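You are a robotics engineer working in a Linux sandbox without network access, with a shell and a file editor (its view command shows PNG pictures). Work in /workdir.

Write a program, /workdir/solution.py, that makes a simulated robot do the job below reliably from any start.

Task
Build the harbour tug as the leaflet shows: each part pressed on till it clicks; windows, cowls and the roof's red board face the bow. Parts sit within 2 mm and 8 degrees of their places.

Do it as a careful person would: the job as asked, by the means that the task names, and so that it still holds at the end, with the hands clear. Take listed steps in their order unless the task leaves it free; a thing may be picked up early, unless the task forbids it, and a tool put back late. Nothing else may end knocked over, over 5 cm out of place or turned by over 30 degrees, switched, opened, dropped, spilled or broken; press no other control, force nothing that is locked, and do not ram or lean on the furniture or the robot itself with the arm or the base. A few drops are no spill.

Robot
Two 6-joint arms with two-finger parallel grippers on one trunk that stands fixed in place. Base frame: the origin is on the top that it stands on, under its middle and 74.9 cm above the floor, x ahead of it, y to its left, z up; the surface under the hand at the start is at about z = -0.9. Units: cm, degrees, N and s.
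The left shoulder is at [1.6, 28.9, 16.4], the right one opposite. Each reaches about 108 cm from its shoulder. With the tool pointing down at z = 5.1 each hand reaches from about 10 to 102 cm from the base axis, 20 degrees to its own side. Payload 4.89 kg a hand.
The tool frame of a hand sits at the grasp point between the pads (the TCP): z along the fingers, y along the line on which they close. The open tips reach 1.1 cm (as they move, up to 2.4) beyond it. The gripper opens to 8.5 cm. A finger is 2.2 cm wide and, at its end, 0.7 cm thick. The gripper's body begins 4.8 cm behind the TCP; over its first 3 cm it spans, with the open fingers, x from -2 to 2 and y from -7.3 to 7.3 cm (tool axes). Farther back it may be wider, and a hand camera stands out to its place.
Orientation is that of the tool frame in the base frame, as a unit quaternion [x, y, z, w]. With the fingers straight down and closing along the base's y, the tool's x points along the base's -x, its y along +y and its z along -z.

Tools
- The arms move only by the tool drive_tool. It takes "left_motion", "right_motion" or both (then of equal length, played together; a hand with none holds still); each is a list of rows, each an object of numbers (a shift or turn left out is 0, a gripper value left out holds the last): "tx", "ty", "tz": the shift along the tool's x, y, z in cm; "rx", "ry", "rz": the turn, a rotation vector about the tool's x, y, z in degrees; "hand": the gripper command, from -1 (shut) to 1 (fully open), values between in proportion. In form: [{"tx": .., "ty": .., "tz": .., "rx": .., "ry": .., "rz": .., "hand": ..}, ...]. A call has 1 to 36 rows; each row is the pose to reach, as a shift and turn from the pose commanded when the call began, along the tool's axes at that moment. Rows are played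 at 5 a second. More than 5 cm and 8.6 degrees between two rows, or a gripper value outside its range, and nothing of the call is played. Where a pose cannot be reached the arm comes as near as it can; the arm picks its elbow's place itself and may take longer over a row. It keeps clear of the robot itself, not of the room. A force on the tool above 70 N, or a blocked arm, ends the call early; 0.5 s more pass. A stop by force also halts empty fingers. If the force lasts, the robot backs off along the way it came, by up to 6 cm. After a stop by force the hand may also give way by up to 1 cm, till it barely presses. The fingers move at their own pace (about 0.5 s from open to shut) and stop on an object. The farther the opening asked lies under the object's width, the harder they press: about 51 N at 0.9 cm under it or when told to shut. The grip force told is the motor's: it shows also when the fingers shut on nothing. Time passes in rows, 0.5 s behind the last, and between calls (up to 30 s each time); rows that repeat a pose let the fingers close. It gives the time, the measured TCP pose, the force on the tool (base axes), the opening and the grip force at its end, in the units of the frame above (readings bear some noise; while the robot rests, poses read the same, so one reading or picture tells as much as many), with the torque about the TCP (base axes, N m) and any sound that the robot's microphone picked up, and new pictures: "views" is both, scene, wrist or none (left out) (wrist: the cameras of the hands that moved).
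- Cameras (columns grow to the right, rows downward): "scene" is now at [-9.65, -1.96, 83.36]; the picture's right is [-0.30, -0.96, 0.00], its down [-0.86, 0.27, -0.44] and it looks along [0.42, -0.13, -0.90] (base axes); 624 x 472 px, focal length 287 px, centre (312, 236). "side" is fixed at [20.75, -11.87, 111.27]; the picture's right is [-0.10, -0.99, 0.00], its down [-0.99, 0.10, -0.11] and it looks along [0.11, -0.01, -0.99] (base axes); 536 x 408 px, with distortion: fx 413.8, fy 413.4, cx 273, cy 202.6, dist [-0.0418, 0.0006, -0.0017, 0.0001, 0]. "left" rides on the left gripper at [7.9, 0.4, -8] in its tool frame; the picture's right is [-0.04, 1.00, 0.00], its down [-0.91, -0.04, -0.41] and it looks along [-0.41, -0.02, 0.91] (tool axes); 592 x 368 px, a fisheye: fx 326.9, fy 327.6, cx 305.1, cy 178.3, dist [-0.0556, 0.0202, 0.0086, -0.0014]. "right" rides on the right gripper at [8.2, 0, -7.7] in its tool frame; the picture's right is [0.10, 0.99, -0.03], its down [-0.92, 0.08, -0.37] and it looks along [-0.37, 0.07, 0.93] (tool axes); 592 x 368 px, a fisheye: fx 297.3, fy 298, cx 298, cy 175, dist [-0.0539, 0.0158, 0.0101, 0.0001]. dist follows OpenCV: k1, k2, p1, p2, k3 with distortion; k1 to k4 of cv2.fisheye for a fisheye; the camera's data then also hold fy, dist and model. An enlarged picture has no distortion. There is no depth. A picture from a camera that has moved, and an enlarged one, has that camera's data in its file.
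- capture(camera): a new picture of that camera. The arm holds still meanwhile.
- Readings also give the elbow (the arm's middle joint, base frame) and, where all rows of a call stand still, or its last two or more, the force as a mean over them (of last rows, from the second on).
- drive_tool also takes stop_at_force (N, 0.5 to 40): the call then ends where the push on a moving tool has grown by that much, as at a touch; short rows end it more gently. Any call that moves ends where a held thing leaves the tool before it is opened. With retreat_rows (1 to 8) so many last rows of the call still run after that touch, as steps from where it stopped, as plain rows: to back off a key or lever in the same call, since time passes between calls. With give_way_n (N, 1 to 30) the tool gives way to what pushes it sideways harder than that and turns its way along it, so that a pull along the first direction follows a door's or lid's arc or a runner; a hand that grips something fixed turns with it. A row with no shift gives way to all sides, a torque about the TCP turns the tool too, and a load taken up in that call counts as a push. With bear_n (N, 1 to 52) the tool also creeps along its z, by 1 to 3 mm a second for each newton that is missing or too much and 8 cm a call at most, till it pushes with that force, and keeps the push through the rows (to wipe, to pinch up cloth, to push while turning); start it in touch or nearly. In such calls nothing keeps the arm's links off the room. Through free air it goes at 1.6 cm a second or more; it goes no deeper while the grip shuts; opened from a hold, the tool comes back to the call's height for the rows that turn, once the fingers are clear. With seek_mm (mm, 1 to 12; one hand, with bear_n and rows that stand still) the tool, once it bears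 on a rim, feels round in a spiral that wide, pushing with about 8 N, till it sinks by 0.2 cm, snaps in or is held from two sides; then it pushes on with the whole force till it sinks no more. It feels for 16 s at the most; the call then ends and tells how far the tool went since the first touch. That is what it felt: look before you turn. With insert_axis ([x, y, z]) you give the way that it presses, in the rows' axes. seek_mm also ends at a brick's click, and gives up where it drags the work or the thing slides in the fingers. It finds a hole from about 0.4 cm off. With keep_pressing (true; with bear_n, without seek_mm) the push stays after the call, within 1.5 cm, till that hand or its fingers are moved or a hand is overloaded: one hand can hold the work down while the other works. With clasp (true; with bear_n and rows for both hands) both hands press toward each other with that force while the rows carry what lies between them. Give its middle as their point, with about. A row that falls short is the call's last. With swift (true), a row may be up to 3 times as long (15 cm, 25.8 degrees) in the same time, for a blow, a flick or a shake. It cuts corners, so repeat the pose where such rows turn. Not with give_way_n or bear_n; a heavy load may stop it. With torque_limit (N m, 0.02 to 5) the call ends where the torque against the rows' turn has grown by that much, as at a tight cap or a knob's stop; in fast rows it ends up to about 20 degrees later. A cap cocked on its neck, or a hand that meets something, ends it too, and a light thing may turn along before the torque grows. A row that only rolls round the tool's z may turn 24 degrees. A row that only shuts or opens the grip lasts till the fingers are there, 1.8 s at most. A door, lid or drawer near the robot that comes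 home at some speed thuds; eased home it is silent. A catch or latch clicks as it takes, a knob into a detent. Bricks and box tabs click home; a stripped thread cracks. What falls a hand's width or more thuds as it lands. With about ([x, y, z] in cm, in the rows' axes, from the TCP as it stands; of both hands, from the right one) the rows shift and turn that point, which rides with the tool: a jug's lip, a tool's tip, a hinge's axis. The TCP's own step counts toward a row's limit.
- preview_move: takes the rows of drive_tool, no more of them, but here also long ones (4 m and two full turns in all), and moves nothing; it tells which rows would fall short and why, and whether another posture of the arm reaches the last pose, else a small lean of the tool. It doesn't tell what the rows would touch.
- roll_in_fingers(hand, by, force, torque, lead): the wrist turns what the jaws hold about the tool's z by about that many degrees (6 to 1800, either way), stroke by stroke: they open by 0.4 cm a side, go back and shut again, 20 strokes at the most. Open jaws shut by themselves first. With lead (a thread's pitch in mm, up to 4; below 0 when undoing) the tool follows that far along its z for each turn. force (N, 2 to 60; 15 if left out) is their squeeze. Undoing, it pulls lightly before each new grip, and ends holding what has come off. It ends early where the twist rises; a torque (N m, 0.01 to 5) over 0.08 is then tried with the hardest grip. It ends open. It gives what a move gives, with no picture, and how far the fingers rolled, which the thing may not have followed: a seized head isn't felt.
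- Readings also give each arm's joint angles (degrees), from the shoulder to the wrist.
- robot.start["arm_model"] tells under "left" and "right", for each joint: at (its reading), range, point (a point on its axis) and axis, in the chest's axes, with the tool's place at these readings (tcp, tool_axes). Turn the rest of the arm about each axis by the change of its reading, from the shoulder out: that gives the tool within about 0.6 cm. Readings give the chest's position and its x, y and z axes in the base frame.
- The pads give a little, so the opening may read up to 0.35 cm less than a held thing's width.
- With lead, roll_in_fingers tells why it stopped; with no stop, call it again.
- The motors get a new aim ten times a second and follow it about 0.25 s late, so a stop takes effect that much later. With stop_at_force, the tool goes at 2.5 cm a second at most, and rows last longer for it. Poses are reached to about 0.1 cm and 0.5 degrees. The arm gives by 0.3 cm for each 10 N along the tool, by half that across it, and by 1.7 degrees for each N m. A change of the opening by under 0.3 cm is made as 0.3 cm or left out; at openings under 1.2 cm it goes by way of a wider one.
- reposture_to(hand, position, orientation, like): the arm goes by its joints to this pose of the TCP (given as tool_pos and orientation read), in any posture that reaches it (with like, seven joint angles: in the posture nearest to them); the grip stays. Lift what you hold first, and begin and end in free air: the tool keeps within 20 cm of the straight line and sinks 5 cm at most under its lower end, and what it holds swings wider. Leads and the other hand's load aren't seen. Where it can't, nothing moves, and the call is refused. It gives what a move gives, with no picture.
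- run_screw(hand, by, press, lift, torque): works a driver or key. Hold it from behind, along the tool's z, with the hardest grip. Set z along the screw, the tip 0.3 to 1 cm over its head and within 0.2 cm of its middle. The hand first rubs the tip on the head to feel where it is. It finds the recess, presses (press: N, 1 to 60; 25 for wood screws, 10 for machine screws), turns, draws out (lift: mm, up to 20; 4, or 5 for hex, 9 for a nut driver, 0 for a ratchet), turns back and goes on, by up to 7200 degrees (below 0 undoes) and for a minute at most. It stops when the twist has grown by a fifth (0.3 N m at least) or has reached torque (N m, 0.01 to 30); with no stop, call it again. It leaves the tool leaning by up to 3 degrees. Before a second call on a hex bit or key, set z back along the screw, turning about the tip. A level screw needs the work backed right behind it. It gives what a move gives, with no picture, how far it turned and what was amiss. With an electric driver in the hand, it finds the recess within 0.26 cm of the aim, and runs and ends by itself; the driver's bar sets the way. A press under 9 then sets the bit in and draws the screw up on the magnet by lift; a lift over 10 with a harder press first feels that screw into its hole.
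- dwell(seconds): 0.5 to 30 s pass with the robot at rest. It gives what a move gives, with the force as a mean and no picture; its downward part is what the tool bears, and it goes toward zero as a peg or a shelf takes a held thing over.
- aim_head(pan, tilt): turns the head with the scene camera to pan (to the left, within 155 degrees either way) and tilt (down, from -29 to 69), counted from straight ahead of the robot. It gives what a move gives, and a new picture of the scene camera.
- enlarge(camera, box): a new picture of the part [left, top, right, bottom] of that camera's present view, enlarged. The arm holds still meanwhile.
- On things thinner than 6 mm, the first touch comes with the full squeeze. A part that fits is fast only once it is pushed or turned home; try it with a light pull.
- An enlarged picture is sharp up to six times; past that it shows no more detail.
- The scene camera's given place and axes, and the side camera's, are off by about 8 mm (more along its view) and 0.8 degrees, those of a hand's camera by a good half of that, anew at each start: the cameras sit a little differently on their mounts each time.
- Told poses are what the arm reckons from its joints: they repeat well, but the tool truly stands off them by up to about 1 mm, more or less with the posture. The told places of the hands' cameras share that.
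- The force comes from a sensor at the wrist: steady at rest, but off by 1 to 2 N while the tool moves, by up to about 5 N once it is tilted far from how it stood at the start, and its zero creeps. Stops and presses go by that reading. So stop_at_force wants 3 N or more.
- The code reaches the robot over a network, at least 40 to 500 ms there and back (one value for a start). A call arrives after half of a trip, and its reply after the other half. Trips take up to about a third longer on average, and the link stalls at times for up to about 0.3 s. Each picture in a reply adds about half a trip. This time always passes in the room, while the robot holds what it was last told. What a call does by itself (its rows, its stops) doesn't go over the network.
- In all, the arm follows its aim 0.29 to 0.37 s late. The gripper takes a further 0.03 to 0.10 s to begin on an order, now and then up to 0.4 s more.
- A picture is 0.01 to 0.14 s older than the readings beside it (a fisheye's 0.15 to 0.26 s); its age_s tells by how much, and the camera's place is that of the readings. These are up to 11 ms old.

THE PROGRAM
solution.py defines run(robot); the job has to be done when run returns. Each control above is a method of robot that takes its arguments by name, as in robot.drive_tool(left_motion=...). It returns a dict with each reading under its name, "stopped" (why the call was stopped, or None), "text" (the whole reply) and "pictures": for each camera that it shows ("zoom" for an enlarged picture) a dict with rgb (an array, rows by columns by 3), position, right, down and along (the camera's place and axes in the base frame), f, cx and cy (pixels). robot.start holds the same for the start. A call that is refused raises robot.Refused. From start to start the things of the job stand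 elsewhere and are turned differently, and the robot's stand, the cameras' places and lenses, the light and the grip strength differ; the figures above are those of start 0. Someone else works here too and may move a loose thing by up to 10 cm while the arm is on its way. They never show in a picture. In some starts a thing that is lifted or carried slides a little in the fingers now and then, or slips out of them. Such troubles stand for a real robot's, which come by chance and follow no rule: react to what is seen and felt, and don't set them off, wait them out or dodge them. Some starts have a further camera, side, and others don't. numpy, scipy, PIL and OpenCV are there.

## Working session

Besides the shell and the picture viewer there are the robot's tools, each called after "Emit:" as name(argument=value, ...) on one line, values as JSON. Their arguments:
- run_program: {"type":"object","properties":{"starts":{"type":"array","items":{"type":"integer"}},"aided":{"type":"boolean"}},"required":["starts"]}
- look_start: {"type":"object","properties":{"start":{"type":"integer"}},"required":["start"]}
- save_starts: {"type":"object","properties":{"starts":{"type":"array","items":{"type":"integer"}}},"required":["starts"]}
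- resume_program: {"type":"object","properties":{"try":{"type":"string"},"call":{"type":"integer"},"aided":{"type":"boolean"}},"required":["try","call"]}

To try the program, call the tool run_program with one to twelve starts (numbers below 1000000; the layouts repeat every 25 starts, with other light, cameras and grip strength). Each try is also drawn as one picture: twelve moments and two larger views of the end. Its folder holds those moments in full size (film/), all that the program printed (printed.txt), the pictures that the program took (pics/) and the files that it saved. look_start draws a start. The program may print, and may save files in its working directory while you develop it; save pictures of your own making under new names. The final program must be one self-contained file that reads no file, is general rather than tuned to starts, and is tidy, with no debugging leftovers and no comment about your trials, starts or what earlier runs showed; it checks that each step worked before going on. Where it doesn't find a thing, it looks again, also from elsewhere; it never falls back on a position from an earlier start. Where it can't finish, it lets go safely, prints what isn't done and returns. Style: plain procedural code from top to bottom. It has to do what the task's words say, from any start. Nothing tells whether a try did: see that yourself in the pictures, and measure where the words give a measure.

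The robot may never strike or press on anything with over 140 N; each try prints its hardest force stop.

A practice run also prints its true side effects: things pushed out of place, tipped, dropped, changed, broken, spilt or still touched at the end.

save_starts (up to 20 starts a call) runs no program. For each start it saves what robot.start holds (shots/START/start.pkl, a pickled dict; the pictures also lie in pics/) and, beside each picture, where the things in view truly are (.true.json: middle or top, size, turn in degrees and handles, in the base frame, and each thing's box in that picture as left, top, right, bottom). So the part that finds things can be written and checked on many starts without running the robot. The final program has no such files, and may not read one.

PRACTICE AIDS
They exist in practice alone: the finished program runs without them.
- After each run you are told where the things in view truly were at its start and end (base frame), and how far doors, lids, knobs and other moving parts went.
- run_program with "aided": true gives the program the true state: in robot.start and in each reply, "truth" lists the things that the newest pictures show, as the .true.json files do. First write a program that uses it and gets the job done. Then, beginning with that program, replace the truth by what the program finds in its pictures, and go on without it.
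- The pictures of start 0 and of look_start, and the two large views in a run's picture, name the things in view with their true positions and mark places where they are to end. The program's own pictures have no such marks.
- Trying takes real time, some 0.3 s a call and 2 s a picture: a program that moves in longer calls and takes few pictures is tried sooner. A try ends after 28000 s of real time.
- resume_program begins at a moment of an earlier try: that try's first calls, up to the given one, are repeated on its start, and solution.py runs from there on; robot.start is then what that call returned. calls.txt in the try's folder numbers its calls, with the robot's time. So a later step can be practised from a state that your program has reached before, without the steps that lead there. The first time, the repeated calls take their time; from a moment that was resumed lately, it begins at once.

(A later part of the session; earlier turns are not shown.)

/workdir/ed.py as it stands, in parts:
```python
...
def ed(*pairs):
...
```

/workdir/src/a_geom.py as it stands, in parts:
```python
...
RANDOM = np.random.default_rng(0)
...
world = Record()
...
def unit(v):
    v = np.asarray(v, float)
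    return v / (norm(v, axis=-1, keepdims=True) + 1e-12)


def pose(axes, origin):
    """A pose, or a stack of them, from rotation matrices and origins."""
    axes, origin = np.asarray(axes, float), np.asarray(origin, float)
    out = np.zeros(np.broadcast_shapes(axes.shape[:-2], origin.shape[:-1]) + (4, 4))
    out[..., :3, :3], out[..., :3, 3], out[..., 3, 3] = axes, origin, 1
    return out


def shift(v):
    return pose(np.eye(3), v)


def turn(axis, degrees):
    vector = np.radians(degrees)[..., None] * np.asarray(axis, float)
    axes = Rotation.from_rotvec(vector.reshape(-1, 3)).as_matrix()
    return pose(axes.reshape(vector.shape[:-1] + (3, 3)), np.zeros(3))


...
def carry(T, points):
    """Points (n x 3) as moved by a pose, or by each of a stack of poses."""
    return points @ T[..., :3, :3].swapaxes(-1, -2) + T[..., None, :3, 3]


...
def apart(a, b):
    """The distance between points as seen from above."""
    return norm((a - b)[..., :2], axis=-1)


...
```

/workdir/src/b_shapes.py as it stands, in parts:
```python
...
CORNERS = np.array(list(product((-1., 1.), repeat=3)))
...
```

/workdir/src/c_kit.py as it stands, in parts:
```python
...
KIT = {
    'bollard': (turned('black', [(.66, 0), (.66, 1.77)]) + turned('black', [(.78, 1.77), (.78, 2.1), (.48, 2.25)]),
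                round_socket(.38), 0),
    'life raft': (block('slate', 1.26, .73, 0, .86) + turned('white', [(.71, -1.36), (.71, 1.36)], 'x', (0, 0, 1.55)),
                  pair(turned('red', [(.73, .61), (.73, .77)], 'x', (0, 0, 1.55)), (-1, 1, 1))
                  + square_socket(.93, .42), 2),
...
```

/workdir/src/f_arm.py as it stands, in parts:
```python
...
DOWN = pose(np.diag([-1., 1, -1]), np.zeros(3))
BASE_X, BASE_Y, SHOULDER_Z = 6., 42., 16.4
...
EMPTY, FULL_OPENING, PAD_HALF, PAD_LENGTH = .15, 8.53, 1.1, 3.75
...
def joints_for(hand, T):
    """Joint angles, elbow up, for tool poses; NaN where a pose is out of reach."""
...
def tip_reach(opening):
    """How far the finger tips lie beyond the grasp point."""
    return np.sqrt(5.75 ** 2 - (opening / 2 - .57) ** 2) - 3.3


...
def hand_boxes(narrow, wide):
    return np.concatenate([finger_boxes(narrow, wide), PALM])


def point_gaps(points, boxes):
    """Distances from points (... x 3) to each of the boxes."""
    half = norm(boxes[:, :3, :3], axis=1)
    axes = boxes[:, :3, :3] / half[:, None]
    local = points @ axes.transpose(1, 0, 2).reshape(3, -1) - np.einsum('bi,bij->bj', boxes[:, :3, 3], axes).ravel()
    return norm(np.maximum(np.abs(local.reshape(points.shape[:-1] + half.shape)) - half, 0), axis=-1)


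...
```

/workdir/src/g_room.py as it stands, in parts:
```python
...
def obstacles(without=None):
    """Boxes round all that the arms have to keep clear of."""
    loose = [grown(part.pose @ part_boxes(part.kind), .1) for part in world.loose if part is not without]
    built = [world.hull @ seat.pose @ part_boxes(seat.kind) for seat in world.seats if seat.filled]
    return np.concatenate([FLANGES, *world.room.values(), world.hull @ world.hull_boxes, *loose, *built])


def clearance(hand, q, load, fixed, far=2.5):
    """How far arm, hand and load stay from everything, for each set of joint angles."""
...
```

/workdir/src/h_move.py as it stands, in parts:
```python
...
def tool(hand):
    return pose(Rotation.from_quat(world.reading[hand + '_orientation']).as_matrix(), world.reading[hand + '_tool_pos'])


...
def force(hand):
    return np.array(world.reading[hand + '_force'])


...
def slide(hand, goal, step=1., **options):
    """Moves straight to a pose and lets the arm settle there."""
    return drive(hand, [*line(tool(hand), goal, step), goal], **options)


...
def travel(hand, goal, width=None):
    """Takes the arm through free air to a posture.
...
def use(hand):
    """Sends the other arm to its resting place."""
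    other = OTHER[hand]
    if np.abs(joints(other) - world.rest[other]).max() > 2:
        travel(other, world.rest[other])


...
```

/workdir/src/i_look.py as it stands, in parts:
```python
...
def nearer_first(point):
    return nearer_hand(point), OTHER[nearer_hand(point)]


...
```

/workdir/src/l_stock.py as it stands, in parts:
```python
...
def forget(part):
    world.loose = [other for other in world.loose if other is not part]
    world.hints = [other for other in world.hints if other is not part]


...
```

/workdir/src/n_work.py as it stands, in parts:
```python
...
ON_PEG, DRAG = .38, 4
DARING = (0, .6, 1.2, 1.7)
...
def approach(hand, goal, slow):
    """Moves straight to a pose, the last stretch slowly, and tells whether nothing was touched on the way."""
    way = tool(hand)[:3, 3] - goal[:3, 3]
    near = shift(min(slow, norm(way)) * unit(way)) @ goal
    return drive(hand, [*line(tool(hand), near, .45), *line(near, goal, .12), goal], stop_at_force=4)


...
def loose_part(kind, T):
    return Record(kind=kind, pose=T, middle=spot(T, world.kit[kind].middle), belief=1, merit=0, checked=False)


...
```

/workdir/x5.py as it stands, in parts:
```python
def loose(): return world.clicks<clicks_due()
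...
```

```bash
cd /workdir && cat src/f_arm.py src/g_room.py src/h_move.py
```

```text
# ---------------------------------------------------------------- the arms and what is in their way
# A box is a pose whose three axes are stretched to its half sizes.

SIDE = {'left': 1, 'right': -1}
OTHER = {'left': 'right', 'right': 'left'}
DOWN = pose(np.diag([-1., 1, -1]), np.zeros(3))
BASE_X, BASE_Y, SHOULDER_Z = 6., 42., 16.4
UPPER_ARM, FOREARM, WRIST_ASIDE, WRIST_AHEAD, HAND = 42.5, 39.2, 13.4, 10., 24.2
JOINT_RANGE = np.array([(-120, 120), (-85, 105), (14, 160), (-60, 265), (12, 166), (-171, 171)])
EMPTY, FULL_OPENING, PAD_HALF, PAD_LENGTH = .15, 8.53, 1.1, 3.75


def chain(link, start, end, count, radius):
    return [(link, *point, radius) for point in np.linspace(start, end, count)]


# Balls that cover the left arm: link, middle in the link's frame, radius.
BALLS = np.array(chain(0, (0, 0, -13), (0, 0, -13), 1, 8.2) + chain(0, (0, 0, -8), (0, 0, 2), 3, 6.4)
                 + chain(0, (0, -6, 0), (0, -15.5, 0), 3, 6.6) + chain(1, (0, -13.8, 6), (0, -13.8, 37), 7, 5.3)
                 + chain(2, (0, -15.5, 0), (0, -.7, 0), 4, 6.6) + chain(2, (0, -.7, 6), (0, -.7, 34), 7, 4.4)
                 + chain(3, (0, 1.5, 0), (0, -9, 0), 4, 4.5) + chain(3, (-2.5, -13.4, 0), (6, -13.4, 0), 3, 4.5)
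                 + chain(4, (0, 0, -26.5), (0, 0, -13), 5, 4.3))
MOVING_BALLS, LOWER_BALLS, WRIST_BALLS = range(7, len(BALLS)), slice(0, 18), slice(29, None)


def link_frames(hand, q):
    """Frames of turret, upper arm, forearm, wrist and tool for joint angles (... x 6)."""
    m, q = SIDE[hand], np.moveaxis(np.asarray(q, float), -1, 0)
    turret = shift((BASE_X, m * BASE_Y, SHOULDER_Z)) @ turn(Z, -m * q[0])
    upper = turret @ turn(Y, q[1])
    fore = upper @ shift(UPPER_ARM * Z) @ turn(Y, q[2])
    wrist = fore @ shift(FOREARM * Z) @ turn(Y, -q[3])
    tool = (wrist @ shift((WRIST_AHEAD, -m * WRIST_ASIDE, 0)) @ turn(X, m * (q[4] - 90)) @ turn(Z, m * q[5])
            @ DOWN @ shift(HAND * Z))
    return np.stack([turret, upper, fore, wrist, tool], -3)


def tool_at(hand, q):
    return link_frames(hand, q)[..., 4, :, :]


def joints_for(hand, T):
    """Joint angles, elbow up, for tool poses; NaN where a pose is out of reach."""
    m = SIDE[hand]
    x, y, z = np.moveaxis(spot(T, -HAND * Z) - (BASE_X, m * BASE_Y, SHOULDER_Z), -1, 0)
    out = np.sqrt(np.maximum(x * x + y * y - WRIST_ASIDE ** 2, 0))
    heading = np.degrees(np.arctan2(y, x) + np.arctan2(m * WRIST_ASIDE, out))
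    R = turn(Z, -heading) @ T @ DOWN
    pitch, roll = np.arctan2(R[..., 0, 2], R[..., 2, 2]), np.arctan2(R[..., 1, 0], R[..., 1, 1])
    lean = -np.arcsin(np.clip(R[..., 1, 2], -1, 1))
    u, v = out - WRIST_AHEAD * np.cos(pitch), z + WRIST_AHEAD * np.sin(pitch)
    elbow = np.arccos(np.clip((u * u + v * v - UPPER_ARM ** 2 - FOREARM ** 2) / (2 * UPPER_ARM * FOREARM), -1, 1))
    shoulder = np.arctan2(u, v) - np.arctan2(FOREARM * np.sin(elbow), UPPER_ARM + FOREARM * np.cos(elbow))
    q = np.stack([-m * heading, *np.degrees([shoulder, elbow, shoulder + elbow - pitch, np.pi / 2 + m * lean, m * roll])], -1)
    fine = ((q >= JOINT_RANGE[:, 0]) & (q <= JOINT_RANGE[:, 1])).all(-1) & (out > 12)
    return np.where(fine[..., None], q, np.nan)


def ball_middles(hand, frames):
    links = frames[..., BALLS[:, 0].astype(int), :3, :]
    return np.einsum('...bij,bj->...bi', links, np.c_[BALLS[:, 1:4] * (1, SIDE[hand], 1), np.ones(len(BALLS))])


def box(low, high):
    low, high = np.asarray(low, float), np.asarray(high, float)
    return pose(np.eye(3) * np.abs(high - low)[..., None] / 2, (low + high) / 2)


def bar(start, end, side, half_side, half_other):
    """A box between two points."""
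    along = np.subtract(end, start) / 2
    return pose(np.c_[along, side * half_side, unit(np.cross(along, side)) * half_other], start + along)


def grown(boxes, margin):
    out = boxes.copy()
    out[..., :3, :3] *= 1 + margin / norm(boxes[..., :3, :3], axis=-2, keepdims=True)
    return out


def tip_reach(opening):
    """How far the finger tips lie beyond the grasp point."""
    return np.sqrt(5.75 ** 2 - (opening / 2 - .57) ** 2) - 3.3


def finger_boxes(narrow, wide):
    """The room that the fingers take up between two openings."""
    a, b, near, far = narrow / 2, wide / 2, tip_reach(wide), tip_reach(narrow)
    finger = np.array([box((-PAD_HALF, a, near - PAD_LENGTH), (PAD_HALF, b + .78, far)),
                       box((-.8, a + .7, near - PAD_LENGTH), (.8, b + 1.35, far - .6)),
                       bar((0, b + .9, near - 1.25), (0, b + 2.7, near - 4.6), X, 1.1, .55),
                       box((-1.5, a + .05, near - 6), (1.5, b + 2.9, far - 3.6)),
                       bar((0, b + 2.2, near - 5), (0, 6.2, -8), X, 2, 1.1)])
    return np.concatenate([finger, turn(Z, 180) @ finger])


PALM = np.array([box((-2.2, -4, -10), (2.2, 4, -4.6)), box((-2.2, -7.5, -9.7), (2.2, 7.5, -6.5)),
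                 box((-6, -3.2, -12.5), (3.9, 3.2, -7.4)), box((3.5, -2.1, -12.5), (10.4, 2.3, -7))])


def hand_boxes(narrow, wide):
    return np.concatenate([finger_boxes(narrow, wide), PALM])


def point_gaps(points, boxes):
    """Distances from points (... x 3) to each of the boxes."""
    half = norm(boxes[:, :3, :3], axis=1)
    axes = boxes[:, :3, :3] / half[:, None]
    local = points @ axes.transpose(1, 0, 2).reshape(3, -1) - np.einsum('bi,bij->bj', boxes[:, :3, 3], axes).ravel()
    return norm(np.maximum(np.abs(local.reshape(points.shape[:-1] + half.shape)) - half, 0), axis=-1)


def near_boxes(points, radius, boxes):
    """Those of the boxes that may lie within a radius of any of the points."""
    low, high = points.min(0) - radius, points.max(0) + radius
    span = np.abs(boxes[:, :3, :3]).sum(2)
    return boxes[((boxes[:, :3, 3] + span > low) & (boxes[:, :3, 3] - span < high)).all(1)]


def box_gaps(T, boxes, fixed, far):
    """For each of the poses T, the gap (up to far) between boxes that ride on it and fixed boxes."""
    gaps = np.full(len(T), float(far))
    for own in boxes:
        live = np.flatnonzero(gaps > -1)
        if not len(live):
            break
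        moved, radius = T[live] @ own, norm(own[:3, :3]) + far
        near = near_boxes(moved[:, :3, 3], radius, fixed)
        i, j = np.nonzero(point_gaps(moved[:, :3, 3], near) < radius)
        a, b = moved[i, :3, :3].swapaxes(1, 2), near[j, :3, :3].swapaxes(1, 2)
        axes = unit(np.concatenate([a, b, np.cross(a[:, :, None], b[:, None]).reshape(-1, 9, 3)], 1))
        spans = np.abs(axes @ np.concatenate([a, b, (moved[i] - near[j])[:, None, :3, 3]], 1).swapaxes(1, 2))
        apart = np.where(norm(axes, axis=2) > .5, spans[..., 6] - spans[..., :6].sum(2), -np.inf)
        np.minimum.at(gaps, live[i], apart.max(1))
    return gaps


def ball_gaps(middles, fixed, far):
    """For each posture, the gap (up to far) between the arm's balls and fixed boxes."""
    gaps = np.full(len(middles), float(far))
    for b in MOVING_BALLS:
        near = near_boxes(middles[:, b], BALLS[b, 4] + far + 1, fixed)
        gaps = np.minimum(gaps, point_gaps(middles[:, b], near).min(1, initial=99) - BALLS[b, 4] - 1)
    return gaps


def self_gaps(hand, frames, load, far):
    """Gaps of an arm to itself, to the trunk and to the other arm, beyond the room that the robot keeps there anyway."""
    resting = link_frames(OTHER[hand], world.rest[OTHER[hand]])
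    middles, others, radii = ball_middles(hand, frames), ball_middles(OTHER[hand], resting), BALLS[:, 4]
    boxes = np.concatenate([grown(TRUNK, -1.5), resting[4] @ grown(hand_boxes(0, FULL_OPENING), 3)])
    gaps = np.minimum(box_gaps(frames[:, 4], load, boxes, far), ball_gaps(middles, boxes, far))
    for b in MOVING_BALLS:
        gaps = np.minimum(gaps, (cdist(middles[:, b], others) - radii).min(1) - radii[b] - 3)
    apart = norm(middles[:, WRIST_BALLS, None] - middles[:, None, LOWER_BALLS], axis=3) - radii[LOWER_BALLS]
    gaps = np.minimum(gaps, (apart.min(2) - radii[WRIST_BALLS]).min(1) - 2.3)
    balls = np.concatenate([middles[:, 1:25], np.broadcast_to(others, middles.shape)], 1)
    local = (balls - frames[:, 4, None, :3, 3]) @ frames[:, 4, :3, :3]
    reach = np.r_[radii[1:25], radii] + 1.7
    i, j = np.nonzero(norm(local + 4 * Z, axis=2) < reach + 16 + far)
    np.minimum.at(gaps, i, point_gaps(local[i, j], load).min(1) - reach[j])
    foot = np.array([BASE_X, SIDE[hand] * BASE_Y, 4.9])
    gaps = np.minimum(gaps, norm(frames[:, 3, :3, 3] - foot, axis=1) - 17.1)
    return np.minimum(gaps, point_gaps(spot(inv(frames[:, 4]), foot + 1.6 * Z), load).min(1) - 10.4)


def hull_solids():
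    """The hull without its pegs: plinth, body and rail."""
    line = np.c_[RAIL, np.zeros(len(RAIL))]
    out = np.cross(Z, unit(np.gradient(line, axis=0))) * RAIL_WIDTH / 2
    out[[0, -1]] = -X * RAIL_WIDTH / 2, X * RAIL_WIDTH / 2
    posts = np.stack([line + side * out + height * Z for side in (1, -1) for height in (0, RAIL_HEIGHT)], 1)
    rail = pair([('white', posts[k:k + 2].reshape(-1, 3)) for k in range(len(line) - 1)])
    outline = np.vstack([line, line * (1, -1, 1)])
    body = [('black', np.vstack([outline - .05 * Z, outline * .9 - 2.6 * Z])), ('deck', np.vstack([outline, outline - .1 * Z]))]
    return PLINTH + body + rail


def hull_boxes():
    """Boxes round the bare hull, in its own frame."""
    line = np.c_[RAIL, np.full(len(RAIL), (RAIL_HEIGHT - 2.6) / 2)]
    sides = [bar(a * mirror, b * mirror, Z, (RAIL_HEIGHT + 2.6) / 2, RAIL_WIDTH / 2 + .03)
             for a, b in zip(line, line[1:]) for mirror in ((1, 1, 1), (1, -1, 1))]
    deck = [box((a[0], -(a[1] + b[1]) / 2, -2.6), (b[0], (a[1] + b[1]) / 2, 0)) for a, b in zip(line, line[1:])]
    rest = [box(points.min(0), points.max(0)) for _, points in PLINTH + HULL_PEGS]
    return pose(np.eye(3) * world.scale, np.zeros(3)) @ np.array(sides + deck + rest)


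TRUNK = np.array([box((-6.5, -6.5, -2), (6.5, 6.5, 16)), box((-14, -4, 16), (4, 4, 90))])
FLANGES = np.array([shift((BASE_X, m * BASE_Y, 0)) @ turn(Z, bearing) @ box((-7.6, -2.05, -1.5), (7.6, 2.05, 2.5))
                    for m in (1, -1) for bearing in range(0, 180, 30)])
PLATES = np.array([box((BASE_X - 10, m * BASE_Y - 10, -1.5), (BASE_X + 10, m * BASE_Y + 10, 0)) for m in (1, -1)])


def bench_boxes(slack):
    """Table, walls, shelf and its brackets, seen from the hull's place on the bench; slack is the doubt about it."""
    brackets = [bar((44, y, 50), (20, y, 68), Y, 2 + slack, 1.5) for y in (46, -50)]
    return np.array([box((-60, -90, -20), (60, 120, -DECK_HEIGHT * world.scale - BOARD_HEIGHT)),
                     box((43.5, -90, -20), (60, 120, 120)), box((-60, -90, -20), (60, slack - 61, 120)),
                     box((13.5, -90, 64.5), (60, 120, 120))] + brackets)


def leaflet_boxes(left, right):
    """The leaflet and its stand, from the ends of its lower edge."""
    side = unit(left - right)
    back, middle, half = np.cross(side, Z), (left + right) / 2, norm(left - right) / 2 + .5
    return np.array([bar(middle + (1 + behind) * back, middle + 17 * back + 26 * Z, side, half, 1.2) for behind in (0, 5, 10)])


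def part_boxes(kind):
    bounds = world.kit[kind].bounds[:len(KIT[kind][0])]
    return box(bounds[:, 0], bounds[:, 1])


def obstacles(without=None):
    """Boxes round all that the arms have to keep clear of."""
    loose = [grown(part.pose @ part_boxes(part.kind), .1) for part in world.loose if part is not without]
    built = [world.hull @ seat.pose @ part_boxes(seat.kind) for seat in world.seats if seat.filled]
    return np.concatenate([FLANGES, *world.room.values(), world.hull @ world.hull_boxes, *loose, *built])


def clearance(hand, q, load, fixed, far=2.5):
    """How far arm, hand and load stay from everything, for each set of joint angles."""
    gaps = np.full(len(q), -9.)
    k = np.flatnonzero(np.isfinite(q[:, 0]))
    if len(k):
        frames = link_frames(hand, q[k])
        gaps[k] = box_gaps(frames[:, 4], load, fixed, far)
        frames, k = frames[gaps[k] > -1], k[gaps[k] > -1]
    if len(k):
        own = 3 * (self_gaps(hand, frames, load, far / 3) + world.daring)
        gaps[k] = np.min([gaps[k], ball_gaps(ball_middles(hand, frames), fixed, far), own], axis=0)
    return gaps


# ---------------------------------------------------------------- moving

class Trouble(Exception):
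    """A step did not go as planned."""


class NoWay(Trouble):
    """The arm cannot get there."""


class NoHold(Trouble):
    """The fingers do not get hold of a part."""


class Fast(Trouble):
    """A part does not come off its peg with a light pull."""


class GiveUp(Exception):
    """The job cannot be finished."""


def tool(hand):
    return pose(Rotation.from_quat(world.reading[hand + '_orientation']).as_matrix(), world.reading[hand + '_tool_pos'])


def joints(hand):
    return np.delete(world.reading[hand + '_joint angles'], 2)


def opening(hand):
    return float(np.clip(world.reading[hand + '_width'], 0, FULL_OPENING))


def force(hand):
    return np.array(world.reading[hand + '_force'])


def load_boxes(hand, width=None):
    """The hand, on its way to an opening, with what it holds."""
    boxes = hand_boxes(*sorted((opening(hand), opening(hand) if width is None else width)))
    if world.held and world.held.hand == hand:
        boxes = np.concatenate([boxes, world.held.pose @ part_boxes(world.held.kind)])
    return boxes


def rows_for(start, path):
    """Rows of drive_tool for tool poses, with turns that run on smoothly past half a circle."""
    steps = inv(start) @ path
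    turns = rotation_vector(steps)
    for last, vector in zip(turns, turns[1:]):
        vector -= 360 * unit(vector) * (norm(vector - last) > 180)
    return [dict(zip(('tx', 'ty', 'tz', 'rx', 'ry', 'rz'), row)) for row in np.c_[steps[:, :3, 3], turns].tolist()]


def drive(hand, path, width=None, **options):
    """Plays tool poses, one a row, and tells whether all of them were played."""
    start, path = tool(hand), np.array(path)
    while len(path):
        turns = np.maximum.accumulate(norm(rotation_vector(inv(start) @ path), axis=1))
        rows = rows_for(start, path[turns < 150][:36])
        if width is not None:
            rows[0]['hand'] = float(np.clip(2 * width / FULL_OPENING - 1, -1, 1))
        try:
            world.reading = world.robot.drive_tool(**{hand + '_motion': rows}, **options)
        except world.robot.Refused as refusal:
            raise NoWay(f'a move was refused ({refusal})') from None
        heard = ' '.join(line for line in world.reading['text'].splitlines() if line.startswith('heard'))
        world.clicks += heard.count('snap') + heard.count('click')
        world.pops += heard.count('pop')
        if world.held and opening(world.held.hand) < EMPTY:
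            world.dropped, world.held = world.held, None
            raise Trouble(f'the {world.dropped.kind} slipped out of the fingers')
        if world.reading['stopped']:
            return False
        start, path = path[len(rows) - 1], path[len(rows):]
    return True


def line(A, B, step):
    """Poses along the straight way from A to B."""
    vector, way = rotation_vector(inv(A) @ B), B[:3, 3] - A[:3, 3]
    share = np.linspace(0, 1, int(max(norm(way) / step, norm(vector) / 6)) + 2)[1:]
    return shift(share[:, None] * way) @ A @ turn(unit(vector), share * norm(vector))


def slide(hand, goal, step=1., **options):
    """Moves straight to a pose and lets the arm settle there."""
    return drive(hand, [*line(tool(hand), goal, step), goal], **options)


def is_at(hand, goal, tolerance):
    return norm(tool(hand)[:3, 3] - goal[:3, 3]) < tolerance and norm(rotation_vector(inv(goal) @ tool(hand))) < 3


def leg(hand, a, b):
    """Joint angles along the way from a to b, with the tool about a cm from one to the next."""
    T = tool_at(hand, np.linspace(a, b, 9))
    length = norm(np.diff(T[:, :3, 3], axis=0), axis=1).sum() + np.abs(b - a).max() / 5
    return np.linspace(a, b, int(length / 1.3) + 3)


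def find_routes(hand, goal, load, fixed):
    """Yields chains of postures between which the arm can go straight in its joints.

    The plain ones come first; then trees are grown from both ends, and back along the way that the arm came, till they
    meet. The farther from the ends, the more room is kept.
    """
    ends = np.array([joints(hand), goal])
    end_gaps = clearance(hand, ends, load, fixed)
    if end_gaps[1] < -.2:
        return
    T = tool_at(hand, ends)

    def is_free(q, room):
        U = tool_at(hand, q)
        away = cdist(U[:, :3, 3], T[:, :3, 3])
        needed = np.minimum((np.minimum(.6 * end_gaps, end_gaps) - .1 + .06 * room * away).min(1), room)
        return (clearance(hand, q, load, fixed) >= needed) & ((norm(joints_for(hand, U) - q, axis=1) < 1) | (away[:, 0] < 2))

    def is_open(route, room):
        q = np.vstack([leg(hand, a, b) for a, b in zip(route, route[1:])])
        return bool(is_free(q[::5], room).all() and is_free(q, room).all())

    lifted = [joints_for(hand, shift(height * Z) @ T) for height in (3, 6, 10, 15)]
    for between in [[]] + [[lifted[i][0], lifted[j][1]] for i, j in sorted(product(range(4), repeat=2), key=sum)]:
        route = [ends[0]] + [q for q in between if np.isfinite(q[0])] + [ends[1]]
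        if is_open(route, 2):
            yield route
            break
    trees = [[[ends[0]]], [[ends[1]]]]
    for q in world.trail[hand][:-9:-1]:
        if is_open([trees[0][-1][-1], q], 1):
            trees[0].append(trees[0][-1] + [q])
    for step, room in enumerate(np.linspace(2, -.5, 500).clip(.6)):
        tree, mates = trees[step % 2], trees[1 - step % 2]
        around = ends[0] + RANDOM.random((5, 6)) * (ends[1] - ends[0]) if step % 4 < 2 else tree[RANDOM.integers(len(tree))][-1]
        aims = around + RANDOM.normal(0, min(9 + step / 8, 25), (5, 6))
        aim = aims[np.abs(tool_at(hand, aims)[:, 2, 3] - min(T[:, 2, 3].max() + 3, 30)).argmin()]
        branch = min(tree, key=lambda branch: norm(branch[-1] - aim))
        q = leg(hand, branch[-1], aim)
        count = is_free(q, room).cumprod().sum()
        if count > 2:
            tree.append(branch + [q[count * 3 // 4]])
            mate = min(mates, key=lambda branch: norm(branch[-1] - tree[-1][-1]))
            if is_open([tree[-1][-1], mate[-1]], room):
                route = (tree[-1] + mate[::-1])[::(-1) ** step]
                for k in range(len(route) - 2, 0, -1):
                    if is_open([route[k - 1], route[k + 1]], room):
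                        del route[k]
                yield route


def paced(hand, a, b, load, fixed):
    """Tool poses, one a row, from one posture to another. They lie closer at the ends and near things."""
    q = leg(hand, a, b)
    T = tool_at(hand, q)
    steps = inv(T[:-1]) @ T[1:]
    rows = np.maximum(norm(steps[:, :3, 3], axis=1) / 4.2, norm(rotation_vector(steps), axis=1) / 7.5)
    from_end = np.minimum(rows.cumsum(), rows[::-1].cumsum()[::-1])
    pace = np.minimum(.3 + .5 * from_end, .3 + .3 * clearance(hand, q[1:], load, fixed)).clip(.3, 1)
    rows = np.r_[0, (rows / pace).cumsum()]
    share = np.interp(np.linspace(0, rows[-1], int(rows[-1]) + 2)[1:], rows, np.linspace(0, 1, len(q)))
    return tool_at(hand, a + share[:, None] * (b - a))


def choose_route(hand, goal, load, fixed):
    """A route to a posture, and the tool's path on it. Near its own body, the robot is asked whether it can follow that."""
    for route in islice(find_routes(hand, goal, load, fixed), 4):
        legs = list(zip(route, route[1:]))
        path = np.concatenate([paced(hand, a, b, load, fixed) for a, b in legs])
        frames = link_frames(hand, np.vstack([leg(hand, a, b) for a, b in legs]))
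        if self_gaps(hand, frames, load, 3).min() > 2.5:
            return route, path
        rows = rows_for(tool(hand), path[np.linspace(0, len(path) - 1, min(len(path), 36)).round().astype(int)])
        with suppress(world.robot.Refused):
            if 'short' not in world.robot.preview_move(**{hand + '_motion': rows})['text']:
                return route, path
    raise NoWay('the arm has no free way')


def travel(hand, goal, width=None):
    """Takes the arm through free air to a posture.

    The fingers go to a width on the way or, if it is tight at an end, where there is room for it.
    """
    load, fixed = load_boxes(hand, width), obstacles()
    here, there = clearance(hand, np.array([joints(hand), goal]), load, fixed)
    if width is not None and min(here, there) < .3:
        if here < max(there, .05):
            travel(hand, goal if there > .05 else world.rest[hand])
        drive(hand, [tool(hand)], width)
        return travel(hand, goal)
    route, path = choose_route(hand, goal, load, fixed)
    world.trail[hand] += route[1:]
    if not (drive(hand, [*path, path[-1]], width) and is_at(hand, path[-1], 1)):
        raise NoWay('the arm was stopped on its way')


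def use(hand):
    """Sends the other arm to its resting place."""
    other = OTHER[hand]
    if np.abs(joints(other) - world.rest[other]).max() > 2:
        travel(other, world.rest[other])


def draw_back():
    """Brings both hands from wherever they are to just ahead of their own shoulders."""
    for hand in SIDE:
        slide(hand, shift(min(36 - tool(hand)[0, 3], 0) * X) @ tool(hand), 3)
    for hand in SIDE:
        slide(hand, shift((35, SIDE[hand] * 30, 30)) @ DOWN, 3)
        world.rest[hand] = joints(hand)


def park(hand, shun=None):
    """Moves an arm to rest where it least hinders the other one's work at a point or, if none is given, around the hull."""
    m, other = SIDE[hand], OTHER[hand]
    use(hand)
    places = np.array(list(product(range(18, 46, 3), range(20, 56, 2), [32] if shun is None else (32, 44, 56)))) * (1, m, 1)
    q = joints_for(hand, shift(places) @ DOWN)
    free = clearance(hand, q, hand_boxes(0, FULL_OPENING), obstacles(), 4) > 3
    ground = np.array(list(product((15, 30, 45), (0, m * 15), [5])) if shun is None else [shun])
    work = joints_for(other, shift(np.vstack([ground, ground + 15 * Z])) @ DOWN)
    work = work[np.isfinite(work[:, 0])]
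    if free.any() and len(work):
        air = ball_middles(other, link_frames(other, work)).reshape(-1, 3)
        own = np.concatenate([ball_middles(hand, link_frames(hand, q[free]))[:, 4:], places[free, None] + 5 * CORNERS + 5 * Z], 1)
        crowding = [np.log(np.exp(-cdist(points, air) / 5).sum()) for points in own]
        goal = q[free][(crowding + .02 * places[free, 2]).argmin()]
        travel(hand, goal)
        world.rest[hand] = goal
```

```bash
cd /workdir && cat src/a_geom.py src/l_stock.py; cat t61.py; cat x10.py; cat mkx.py; cat mk.sh; cat ed.py
```

```text
"""Builds the harbour tug from its loose parts, step by step as the leaflet shows.

The hands' cameras find the hull and the parts by fitting models of them to the pictures. Each part is inspected,
grasped, turned upright if need be, lowered onto its peg by feel, and pressed till it is heard to click.

Lengths are in cm, angles in degrees, forces in N. A pose is a 4 x 4 matrix.
"""
from contextlib import suppress
from functools import lru_cache
from itertools import islice, product
from types import SimpleNamespace as Record

import cv2
import numpy as np
from numpy.linalg import inv, norm
from scipy.optimize import least_squares
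from scipy.spatial import ConvexHull
from scipy.spatial.distance import cdist
from scipy.spatial.transform import Rotation

X, Y, Z = np.eye(3)
RANDOM = np.random.default_rng(0)

# All that is known about the robot and the things around it.
world = Record()


# ---------------------------------------------------------------- poses

def unit(v):
    v = np.asarray(v, float)
    return v / (norm(v, axis=-1, keepdims=True) + 1e-12)


def pose(axes, origin):
    """A pose, or a stack of them, from rotation matrices and origins."""
    axes, origin = np.asarray(axes, float), np.asarray(origin, float)
    out = np.zeros(np.broadcast_shapes(axes.shape[:-2], origin.shape[:-1]) + (4, 4))
    out[..., :3, :3], out[..., :3, 3], out[..., 3, 3] = axes, origin, 1
    return out


def shift(v):
    return pose(np.eye(3), v)


def turn(axis, degrees):
    vector = np.radians(degrees)[..., None] * np.asarray(axis, float)
    axes = Rotation.from_rotvec(vector.reshape(-1, 3)).as_matrix()
    return pose(axes.reshape(vector.shape[:-1] + (3, 3)), np.zeros(3))


def nudge(step, about):
    """The motion that turns by step[3:] (radians) about a point and shifts by step[:3]."""
    axes = Rotation.from_rotvec(step[..., 3:]).as_matrix()
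    return pose(axes, about + step[..., :3] - axes @ about)


def carry(T, points):
    """Points (n x 3) as moved by a pose, or by each of a stack of poses."""
    return points @ T[..., :3, :3].swapaxes(-1, -2) + T[..., None, :3, 3]


def spot(T, point):
    """One point as moved by a pose, or by each of a stack of poses."""
    return T[..., :3, :3] @ np.asarray(point, float) + T[..., :3, 3]


def rotation_vector(T):
    return Rotation.from_matrix(T[..., :3, :3]).as_rotvec(degrees=True)


def angle(a, b):
    return np.degrees(np.arccos(np.clip((unit(a) * unit(b)).sum(-1), -1, 1)))


def apart(a, b):
    """The distance between points as seen from above."""
    return norm((a - b)[..., :2], axis=-1)


def swing(a, b):
    """The shortest turn that takes direction a to direction b."""
    axis = np.cross(a, b)
    if norm(axis) < 1e-6:
        axis = np.cross(a, X if abs(a[0]) < .9 else Y)
    return turn(unit(axis), angle(a, b))


def levelled(T, like):
    """A pose with the height and the lean of another."""
    return pose((swing(T[:3, 2], like[:3, 2]) @ T)[:3, :3], (*T[:2, 3], like[2, 3]))


def overlap(a, b):
    return any(point_gaps(p.middle, q.pose @ part_boxes(q.kind)).min() < .35 for p, q in ((a, b), (b, a)))


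def forget(part):
    world.loose = [other for other in world.loose if other is not part]
    world.hints = [other for other in world.hints if other is not part]


def is_surplus(part):
    """Whether there are enough better sightings of its kind."""
    better = sum(other.kind == part.kind and other.belief > part.belief for other in world.loose)
    return better >= sum(seat.kind == part.kind and not seat.filled for seat in world.seats)


def is_explained(hint):
    """Whether a hint lies on a part that is known well."""
    return any(point_gaps(hint.middle, part.pose @ part_boxes(part.kind)).min() < .8 for part in world.loose if part.belief > .45)


def review(views, target, radius):
    """Brings the list of loose parts up to date around a target. What several views show counts as checked."""
    for view in views:
        read_colours(view)
    world.loose = [part for part in world.loose if judge(part.kind, part.pose, 1, views).votes > -.25
                   and (len(views) == 1 or apart(part.middle, target) > radius)]
    for part in world.loose:
        if part.checked or len(views) > 1:
            claim(part, views)
    found, hints = recognise(views, target, radius + 1)
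    world.hints = [hint for hint in world.hints if apart(hint.middle, target) > min(radius, 12)] + hints * (len(views) == 1)
    for new in found:
        new.checked = len(views) > 1 and apart(new.middle, target) < radius
        rivals = [part for part in world.loose if overlap(part, new)]
        if all((new.checked, new.merit) > (part.checked, part.merit) for part in rivals):
            world.loose = [part for part in world.loose if not overlap(part, new)] + [new]
    world.loose = [part for part in world.loose if part.belief > .33 or not is_surplus(part)]


def survey(tilt):
    """Looks over the whole bench, tile by tile."""
    tiles = []
    for row, y in enumerate(range(-46, 47, 23)):
        for x in (-20, 3, 26)[::(-1) ** row]:
            target = spot(world.bench, (x, y, -DECK_HEIGHT))
            if abs(target[1]) > BASE_Y - 10:
                target[0] = max(target[0], BASE_X + 17)
            hand = nearer_hand(target)
            view = look(hand, target, 17.5, 44, tilt) or look(OTHER[hand], target, 17.5, 44, tilt)
            tiles += [(view, target)] if view else []
    if 'board' not in world.room:
        map_bench([view for view, _ in tiles])
    while tiles:
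        view, target = tiles.pop()
        review([view], target, 22)


def scan(point):
    """Looks over the bench around a point, from high above."""
    hand = nearer_hand(point)
    view = look(hand, point, 15, 38) or look(OTHER[hand], point, 15, 38)
    if view:
        review([view], point, 18)


def turn_windows(hand, part, views):
    """Looks at the wheelhouse from more sides until it is plain where its windows are."""
    for tilt in (37, 45, 45, 37):
        views += filter(None, [look(hand, part.middle, 6, 21, tilt, views[-3:])])
        match = window_match(part.pose, views)
        if np.diff(np.sort(match))[-1] > .7:
            break
    part.pose = part.pose @ turn(Z, 90 * match.argmax())


def inspect(part, least_support, earlier):
    """Looks closely at the place where a part is believed to lie, and gives the parts seen there.

    It looks from two sides, other than those of the earlier views; these are then replaced by the new ones.
    """
    views, size = [], world.kit[part.kind].radius
    for hand, tilt in product(nearer_first(part.middle), (25, 30)):
        if len(views) < 2:
            views += filter(None, [look(hand, part.middle, size + 3.5, 18 + size, tilt, views or earlier)])
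    earlier[:] = views
    if len(views) < 2:
        forget(part)
        return []
    review(views, part.middle, 3)
    found = [new for new in world.loose if apart(new.middle, part.middle) < 3 and new.support > least_support]
    for new in found:
        if new.kind == 'wheelhouse':
            turn_windows(views[-1].hand, new, views)
    return found


def locate(seat):
    """A loose part for a seat, just inspected.

    Where there is none, it looks around, and then over the whole bench; the longer that takes, the more colours may be off.
    """
    home = spot(world.hull @ seat.pose, world.kit[seat.kind].middle)
    world.lenience, views = 1, []
    for tilt in (25, 13, 37, None):
        world.hints.append(Record(kind=seat.kind, middle=home, votes=.4))
        for least_support in np.linspace(.58, .48, 7):
            known = [part for part in world.loose if part.kind == seat.kind]
            parts = (known or [part for part in world.loose if not part.checked and is_surplus(part)]
                     or [hint for hint in world.hints if hint.kind == seat.kind and not is_explained(hint)])
            if not parts:
                break
            part = max(parts, key=lambda part: min(part.belief, .4) - apart(part.middle, home) / 1000 if known else part.votes)
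            found = [new for new in inspect(part, least_support, views) if new.kind == seat.kind]
            if found:
                return min(found, key=lambda new: apart(new.middle, part.middle))
            if known:
                scan(part.middle)
                world.lenience = min(world.lenience + .1, 1.5)
        if tilt:
            survey(tilt)
            world.lenience = min(world.lenience + .2, 1.5)
    raise GiveUp(f'the {seat.kind} is not to be found')


from lib import *
def show(tag,pl,t):
    if not pl: print('  ',tag,'none',round(time.time()-t)); return
    a,b=pl.source@pl.grasp,pl.target@pl.grasp
    print('  ',tag,'daring',world.daring,'%s %d/%d c%.1f play %.1f slant %.1f w %.2f'%(pl.hand[0],angle(a[:3,2],-Z),angle(b[:3,2],-Z),pl.cost,pl.play,pl.slant,pl.width),'from',a[:3,3],'to',b[:3,3],round(time.time()-t))
for d,n,kind,at in eval(sys.argv[1]):
    V=loadrun('runs/'+d); build_kit(); grasps_for.cache_clear(); goto(V[n]); world.held=None; del V
    part=min((p for p in world.loose if p.kind==kind),key=lambda p:apart(p.middle,np.r_[at,0])); seat=next(s for s in world.seats if not s.filled)
    print(d,kind,part.middle,seat.kind,len(grasps_for(kind).cost))
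    t=time.time(); show('fit',plan_fitting(part,seat),t)
    t=time.time(); show('firm',plan_detour(part,seat,FIRM_BITE,False),t)
    t=time.time(); p=plan_drag(part); print('   drag',world.daring,p and (p[0],p[1][:3,3],angle(p[1][:3,2],-Z),p[2]),round(time.time()-t))
def experiment():
    fill(next(s for s in world.seats if not s.filled))
# usage: mkx.py RUN photo_n script.py : solution.py for resume_program, with the world as it was at that photo
import sys,pickle,base64,zlib,subprocess
D=pickle.load(open('runs/%s/log.pkl'%sys.argv[1],'rb')); v=D.pop('log')[int(sys.argv[2])]
D.update(hull=v['hull'],loose=v['loose'],hints=[],tried=[],rest=v['rest'],daring=0,lenience=1,trail={'left':[],'right':[]},held=None,dropped=None,clicks=v['filled'])
for s,f in zip(D['seats'],v['done']): s.filled=f
open('/tmp/x.py','w').write('''
import base64,zlib
STATE=%r
def run(robot):
    vars(world).update(pickle.loads(zlib.decompress(base64.b64decode(STATE)))); world.robot=Spy(robot); world.reading=robot.start
    world.robot.start=dict(robot.start,pictures={h:robot.capture(camera=h)['pictures'][h] for h in SIDE})
    model_boat(); build_kit()
    try: experiment()
    except Exception: P(traceback.format_exc())
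    dump()
'''%base64.b64encode(zlib.compress(pickle.dumps(D)))+open(sys.argv[3]).read())
subprocess.run(['./mk.sh','/tmp/x.py'])
#!/bin/bash
cd /workdir; (echo "import os; os.environ['OMP_NUM_THREADS']=os.environ['OPENBLAS_NUM_THREADS']='1'"; cat src/[a-z]_*.py dev0.py dev1.py $@) > solution.py; python -m py_compile solution.py && python -m pyflakes solution.py 2>/dev/null | head
def sub(f,*pairs):
    import glob
    f=(glob.glob('src/'+f+'_*.py') or [f])[0]; s=open(f).read()
    for a,b in zip(pairs[::2],pairs[1::2]):
        if isinstance(a,tuple): i=s.index(a[0]); a=s[i:s.index(a[1],i) if a[1] else None]
        assert s.count(a)==1,(f,s.count(a),a); s=s.replace(a,b)
    open(f,'w').write(s)
def ed(*pairs):
    import glob
    S={f:open(f).read() for f in glob.glob('src/*.py')}
    for a,b in zip(pairs[::2],pairs[1::2]):
        k=a[0] if isinstance(a,tuple) else a; F=[f for f in S for _ in range(S[f].count(k))]
        assert len(F)==1,(F,a); s=S[F[0]]; i=s.index(k)
        j=i+len(k) if k is a else s.index(a[1],i) if a[1] else len(s)
        S[F[0]]=s[:i]+b+s[j:]
    for f in S: open(f,'w').write(S[f])
```

```bash
cd /workdir && cat > /tmp/e.py <<'EOF'
from ed import ed
ed(('def plan_drag(part):','def plan_in_need'),'''def freedom(points, walls):
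    """How well a part can be got at in each place: away from walls and the arms' feet, and towards the middle."""
    from_foot = apart(np.abs(points - BASE_X * X), BASE_Y * Y)
    return 2 * point_gaps(points, walls).min(-1, initial=DRAG) + np.minimum(from_foot, 22) - .2 * np.abs(points[..., 1])


def plan_drag(part):
    """How the shut finger tips can take a part to a freer place nearby: from behind it or, failing that, from on top."""
    skin, fixed = carry(part.pose, world.kit[part.kind].skin), obstacles(part)
    bottom, top = skin[:, 2].min(), skin[apart(skin, part.middle) < 1.2, 2].max()
    walls = fixed[carry(fixed, CORNERS)[..., 2].max(1) > bottom + .4]
    choices = product(range(0, 360, 15), range(0, 360, 30), (0, 20, 35, 50, 60), range(0, 360, 90), (0, 1.4, 2.2, 3))
    bearings, veers, leans, rolls, run_ups = np.transpose(list(choices))
    ahead, T = turn(Z, bearings)[:, :3, 0], turn(Z, bearings + veers) @ turn(Y, leans) @ turn(Z, rolls) @ DOWN
    on_top, rear = run_ups == 0, (ahead @ (carry(part.pose, world.kit[part.kind].corners) - part.middle).T).min(1)
    tips = part.middle + np.where(on_top, 0, rear - run_ups)[:, None] * ahead
    tips[:, 2] = np.where(on_top, top, bottom + .3)
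    T = shift(tips) @ T @ shift(np.sign(T[:, 2, :3].round(2)) * (PAD_HALF, .78, 0) - tip_reach(0) * Z)
    ways = (DRAG + run_ups)[:, None] * ahead
    gains = np.mean([freedom(part.middle + share * DRAG * ahead, walls) for share in (.3, .6, 1)], 0) - freedom(part.middle, walls)
    merit = gains - .3 * run_ups - leans / 60 - on_top * (1 + leans / 5) + .5 * RANDOM.random(len(T))
    for world.daring, hand in product(DARING, nearer_first(part.middle)):
        k = np.flatnonzero(gains > .2)
        for share, height in product((0, .5, 1), (0, 2)):
            steps = share * ways[k] + (height + .5 * on_top[k, None]) * Z
            k = k[clearance(hand, joints_for(hand, shift(steps) @ T[k]), hand_boxes(0, 0), fixed if share else obstacles(), .2) > .05]
        if len(k):
            best = k[merit[k].argmax()]
            return Record(hand=hand, start=T[best], way=ways[best], on_top=on_top[best])
    return None


def drag_clear(part):
    """Draws a part away from what it lies against, and tells whether that was possible."""
    plan = world.drags < 7 and plan_drag(part)
    if not plan:
        return False
    hand, above = plan.hand, shift(2 * Z) @ plan.start
    world.drags += 1
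    use(hand)
    travel(hand, joints_for(hand, above), 0)
    pressing = dict(bear_n=float(max(force(hand)[2] + 4, 1)), insert_axis=(-above[2, :3]).tolist()) if plan.on_top else {}
    approach(hand, shift(-.5 * plan.on_top * Z) @ plan.start, 1.4)
    slide(hand, shift(plan.way) @ tool(hand), .25, stop_at_force=12, **pressing)
    slide(hand, shift((above[2, 3] - tool(hand)[2, 3]) * Z - .5 * unit(plan.way)) @ tool(hand))
    forget(part)
    world.loose.append(loose_part(part.kind, shift(.8 * DRAG * unit(plan.way)) @ part.pose))
    return True


''',
'''    pads = grasps.touch + np.multiply.outer((.5, -.5), grasps.width[:, None] * grasps.pose[:, :3, 1])
''','''    sides = (.5, -.5) if KIT[kind][2] else [0]
    pads = grasps.touch + np.multiply.outer(sides, grasps.width[:, None] * grasps.pose[:, :3, 1])
''')
EOF
PYTHONPATH=. python /tmp/e.py && sed -i 's/p and (p\[0\],p\[1\]\[:3,3\],angle(p\[1\]\[:3,2\],-Z),p\[2\])/p and (p.hand,p.start[:3,3],angle(p.start[:3,2],-Z),p.way,p.on_top)/' t61.py && export OMP_NUM_THREADS=1 && time python t61.py "[('043_start176',70,'windlass',(18,-45)),('043_start171',138,'green light',(14,40)),('043_start172',103,'cowl',(6.4,29.9)),('041_start164',141,'cowl',(20,0))]" 2>&1 | tail -30
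```

```text
043_start176 windlass [ 18.815 -45.653   0.269] windlass 173426
   fit none 0
   firm none 11
   drag 0 ('right', array([ 18.816, -41.816,   2.1  ]), np.float64(50.000000000096165), array([ 1.398, -5.216,  0.   ]), np.False_) 1
043_start171 green light [ 14.177 -39.119  -0.381] green light 67368
   fit none 0
   firm none 5
   drag 1.7 None 2
043_start172 cowl [ 6.447 29.899  0.215] cowl 90500
   fit none 0
   firm none 5
   drag 0 ('left', array([ 2.93 , 29.44 ,  2.071]), np.float64(50.000000000096165), array([ 5.216, -1.398,  0.   ]), np.False_) 1
041_start164 cowl [20.255 17.021  0.051] cowl 92716
   fit none 0
   firm daring 0 l 27/27 c4.1 play 1.2 slant 0.0 w 1.23 from [19.064 14.492  2.576] to [25.127 29.949  4.791] 1
   drag 0 ('left', array([20.255, 17.021,  3.303]), np.float64(0.00011459665254114654), array([-3.864, -1.035,  0.   ]), np.True_) 1
real	0m39.366s
user	0m37.595s
sys	0m1.697s
```

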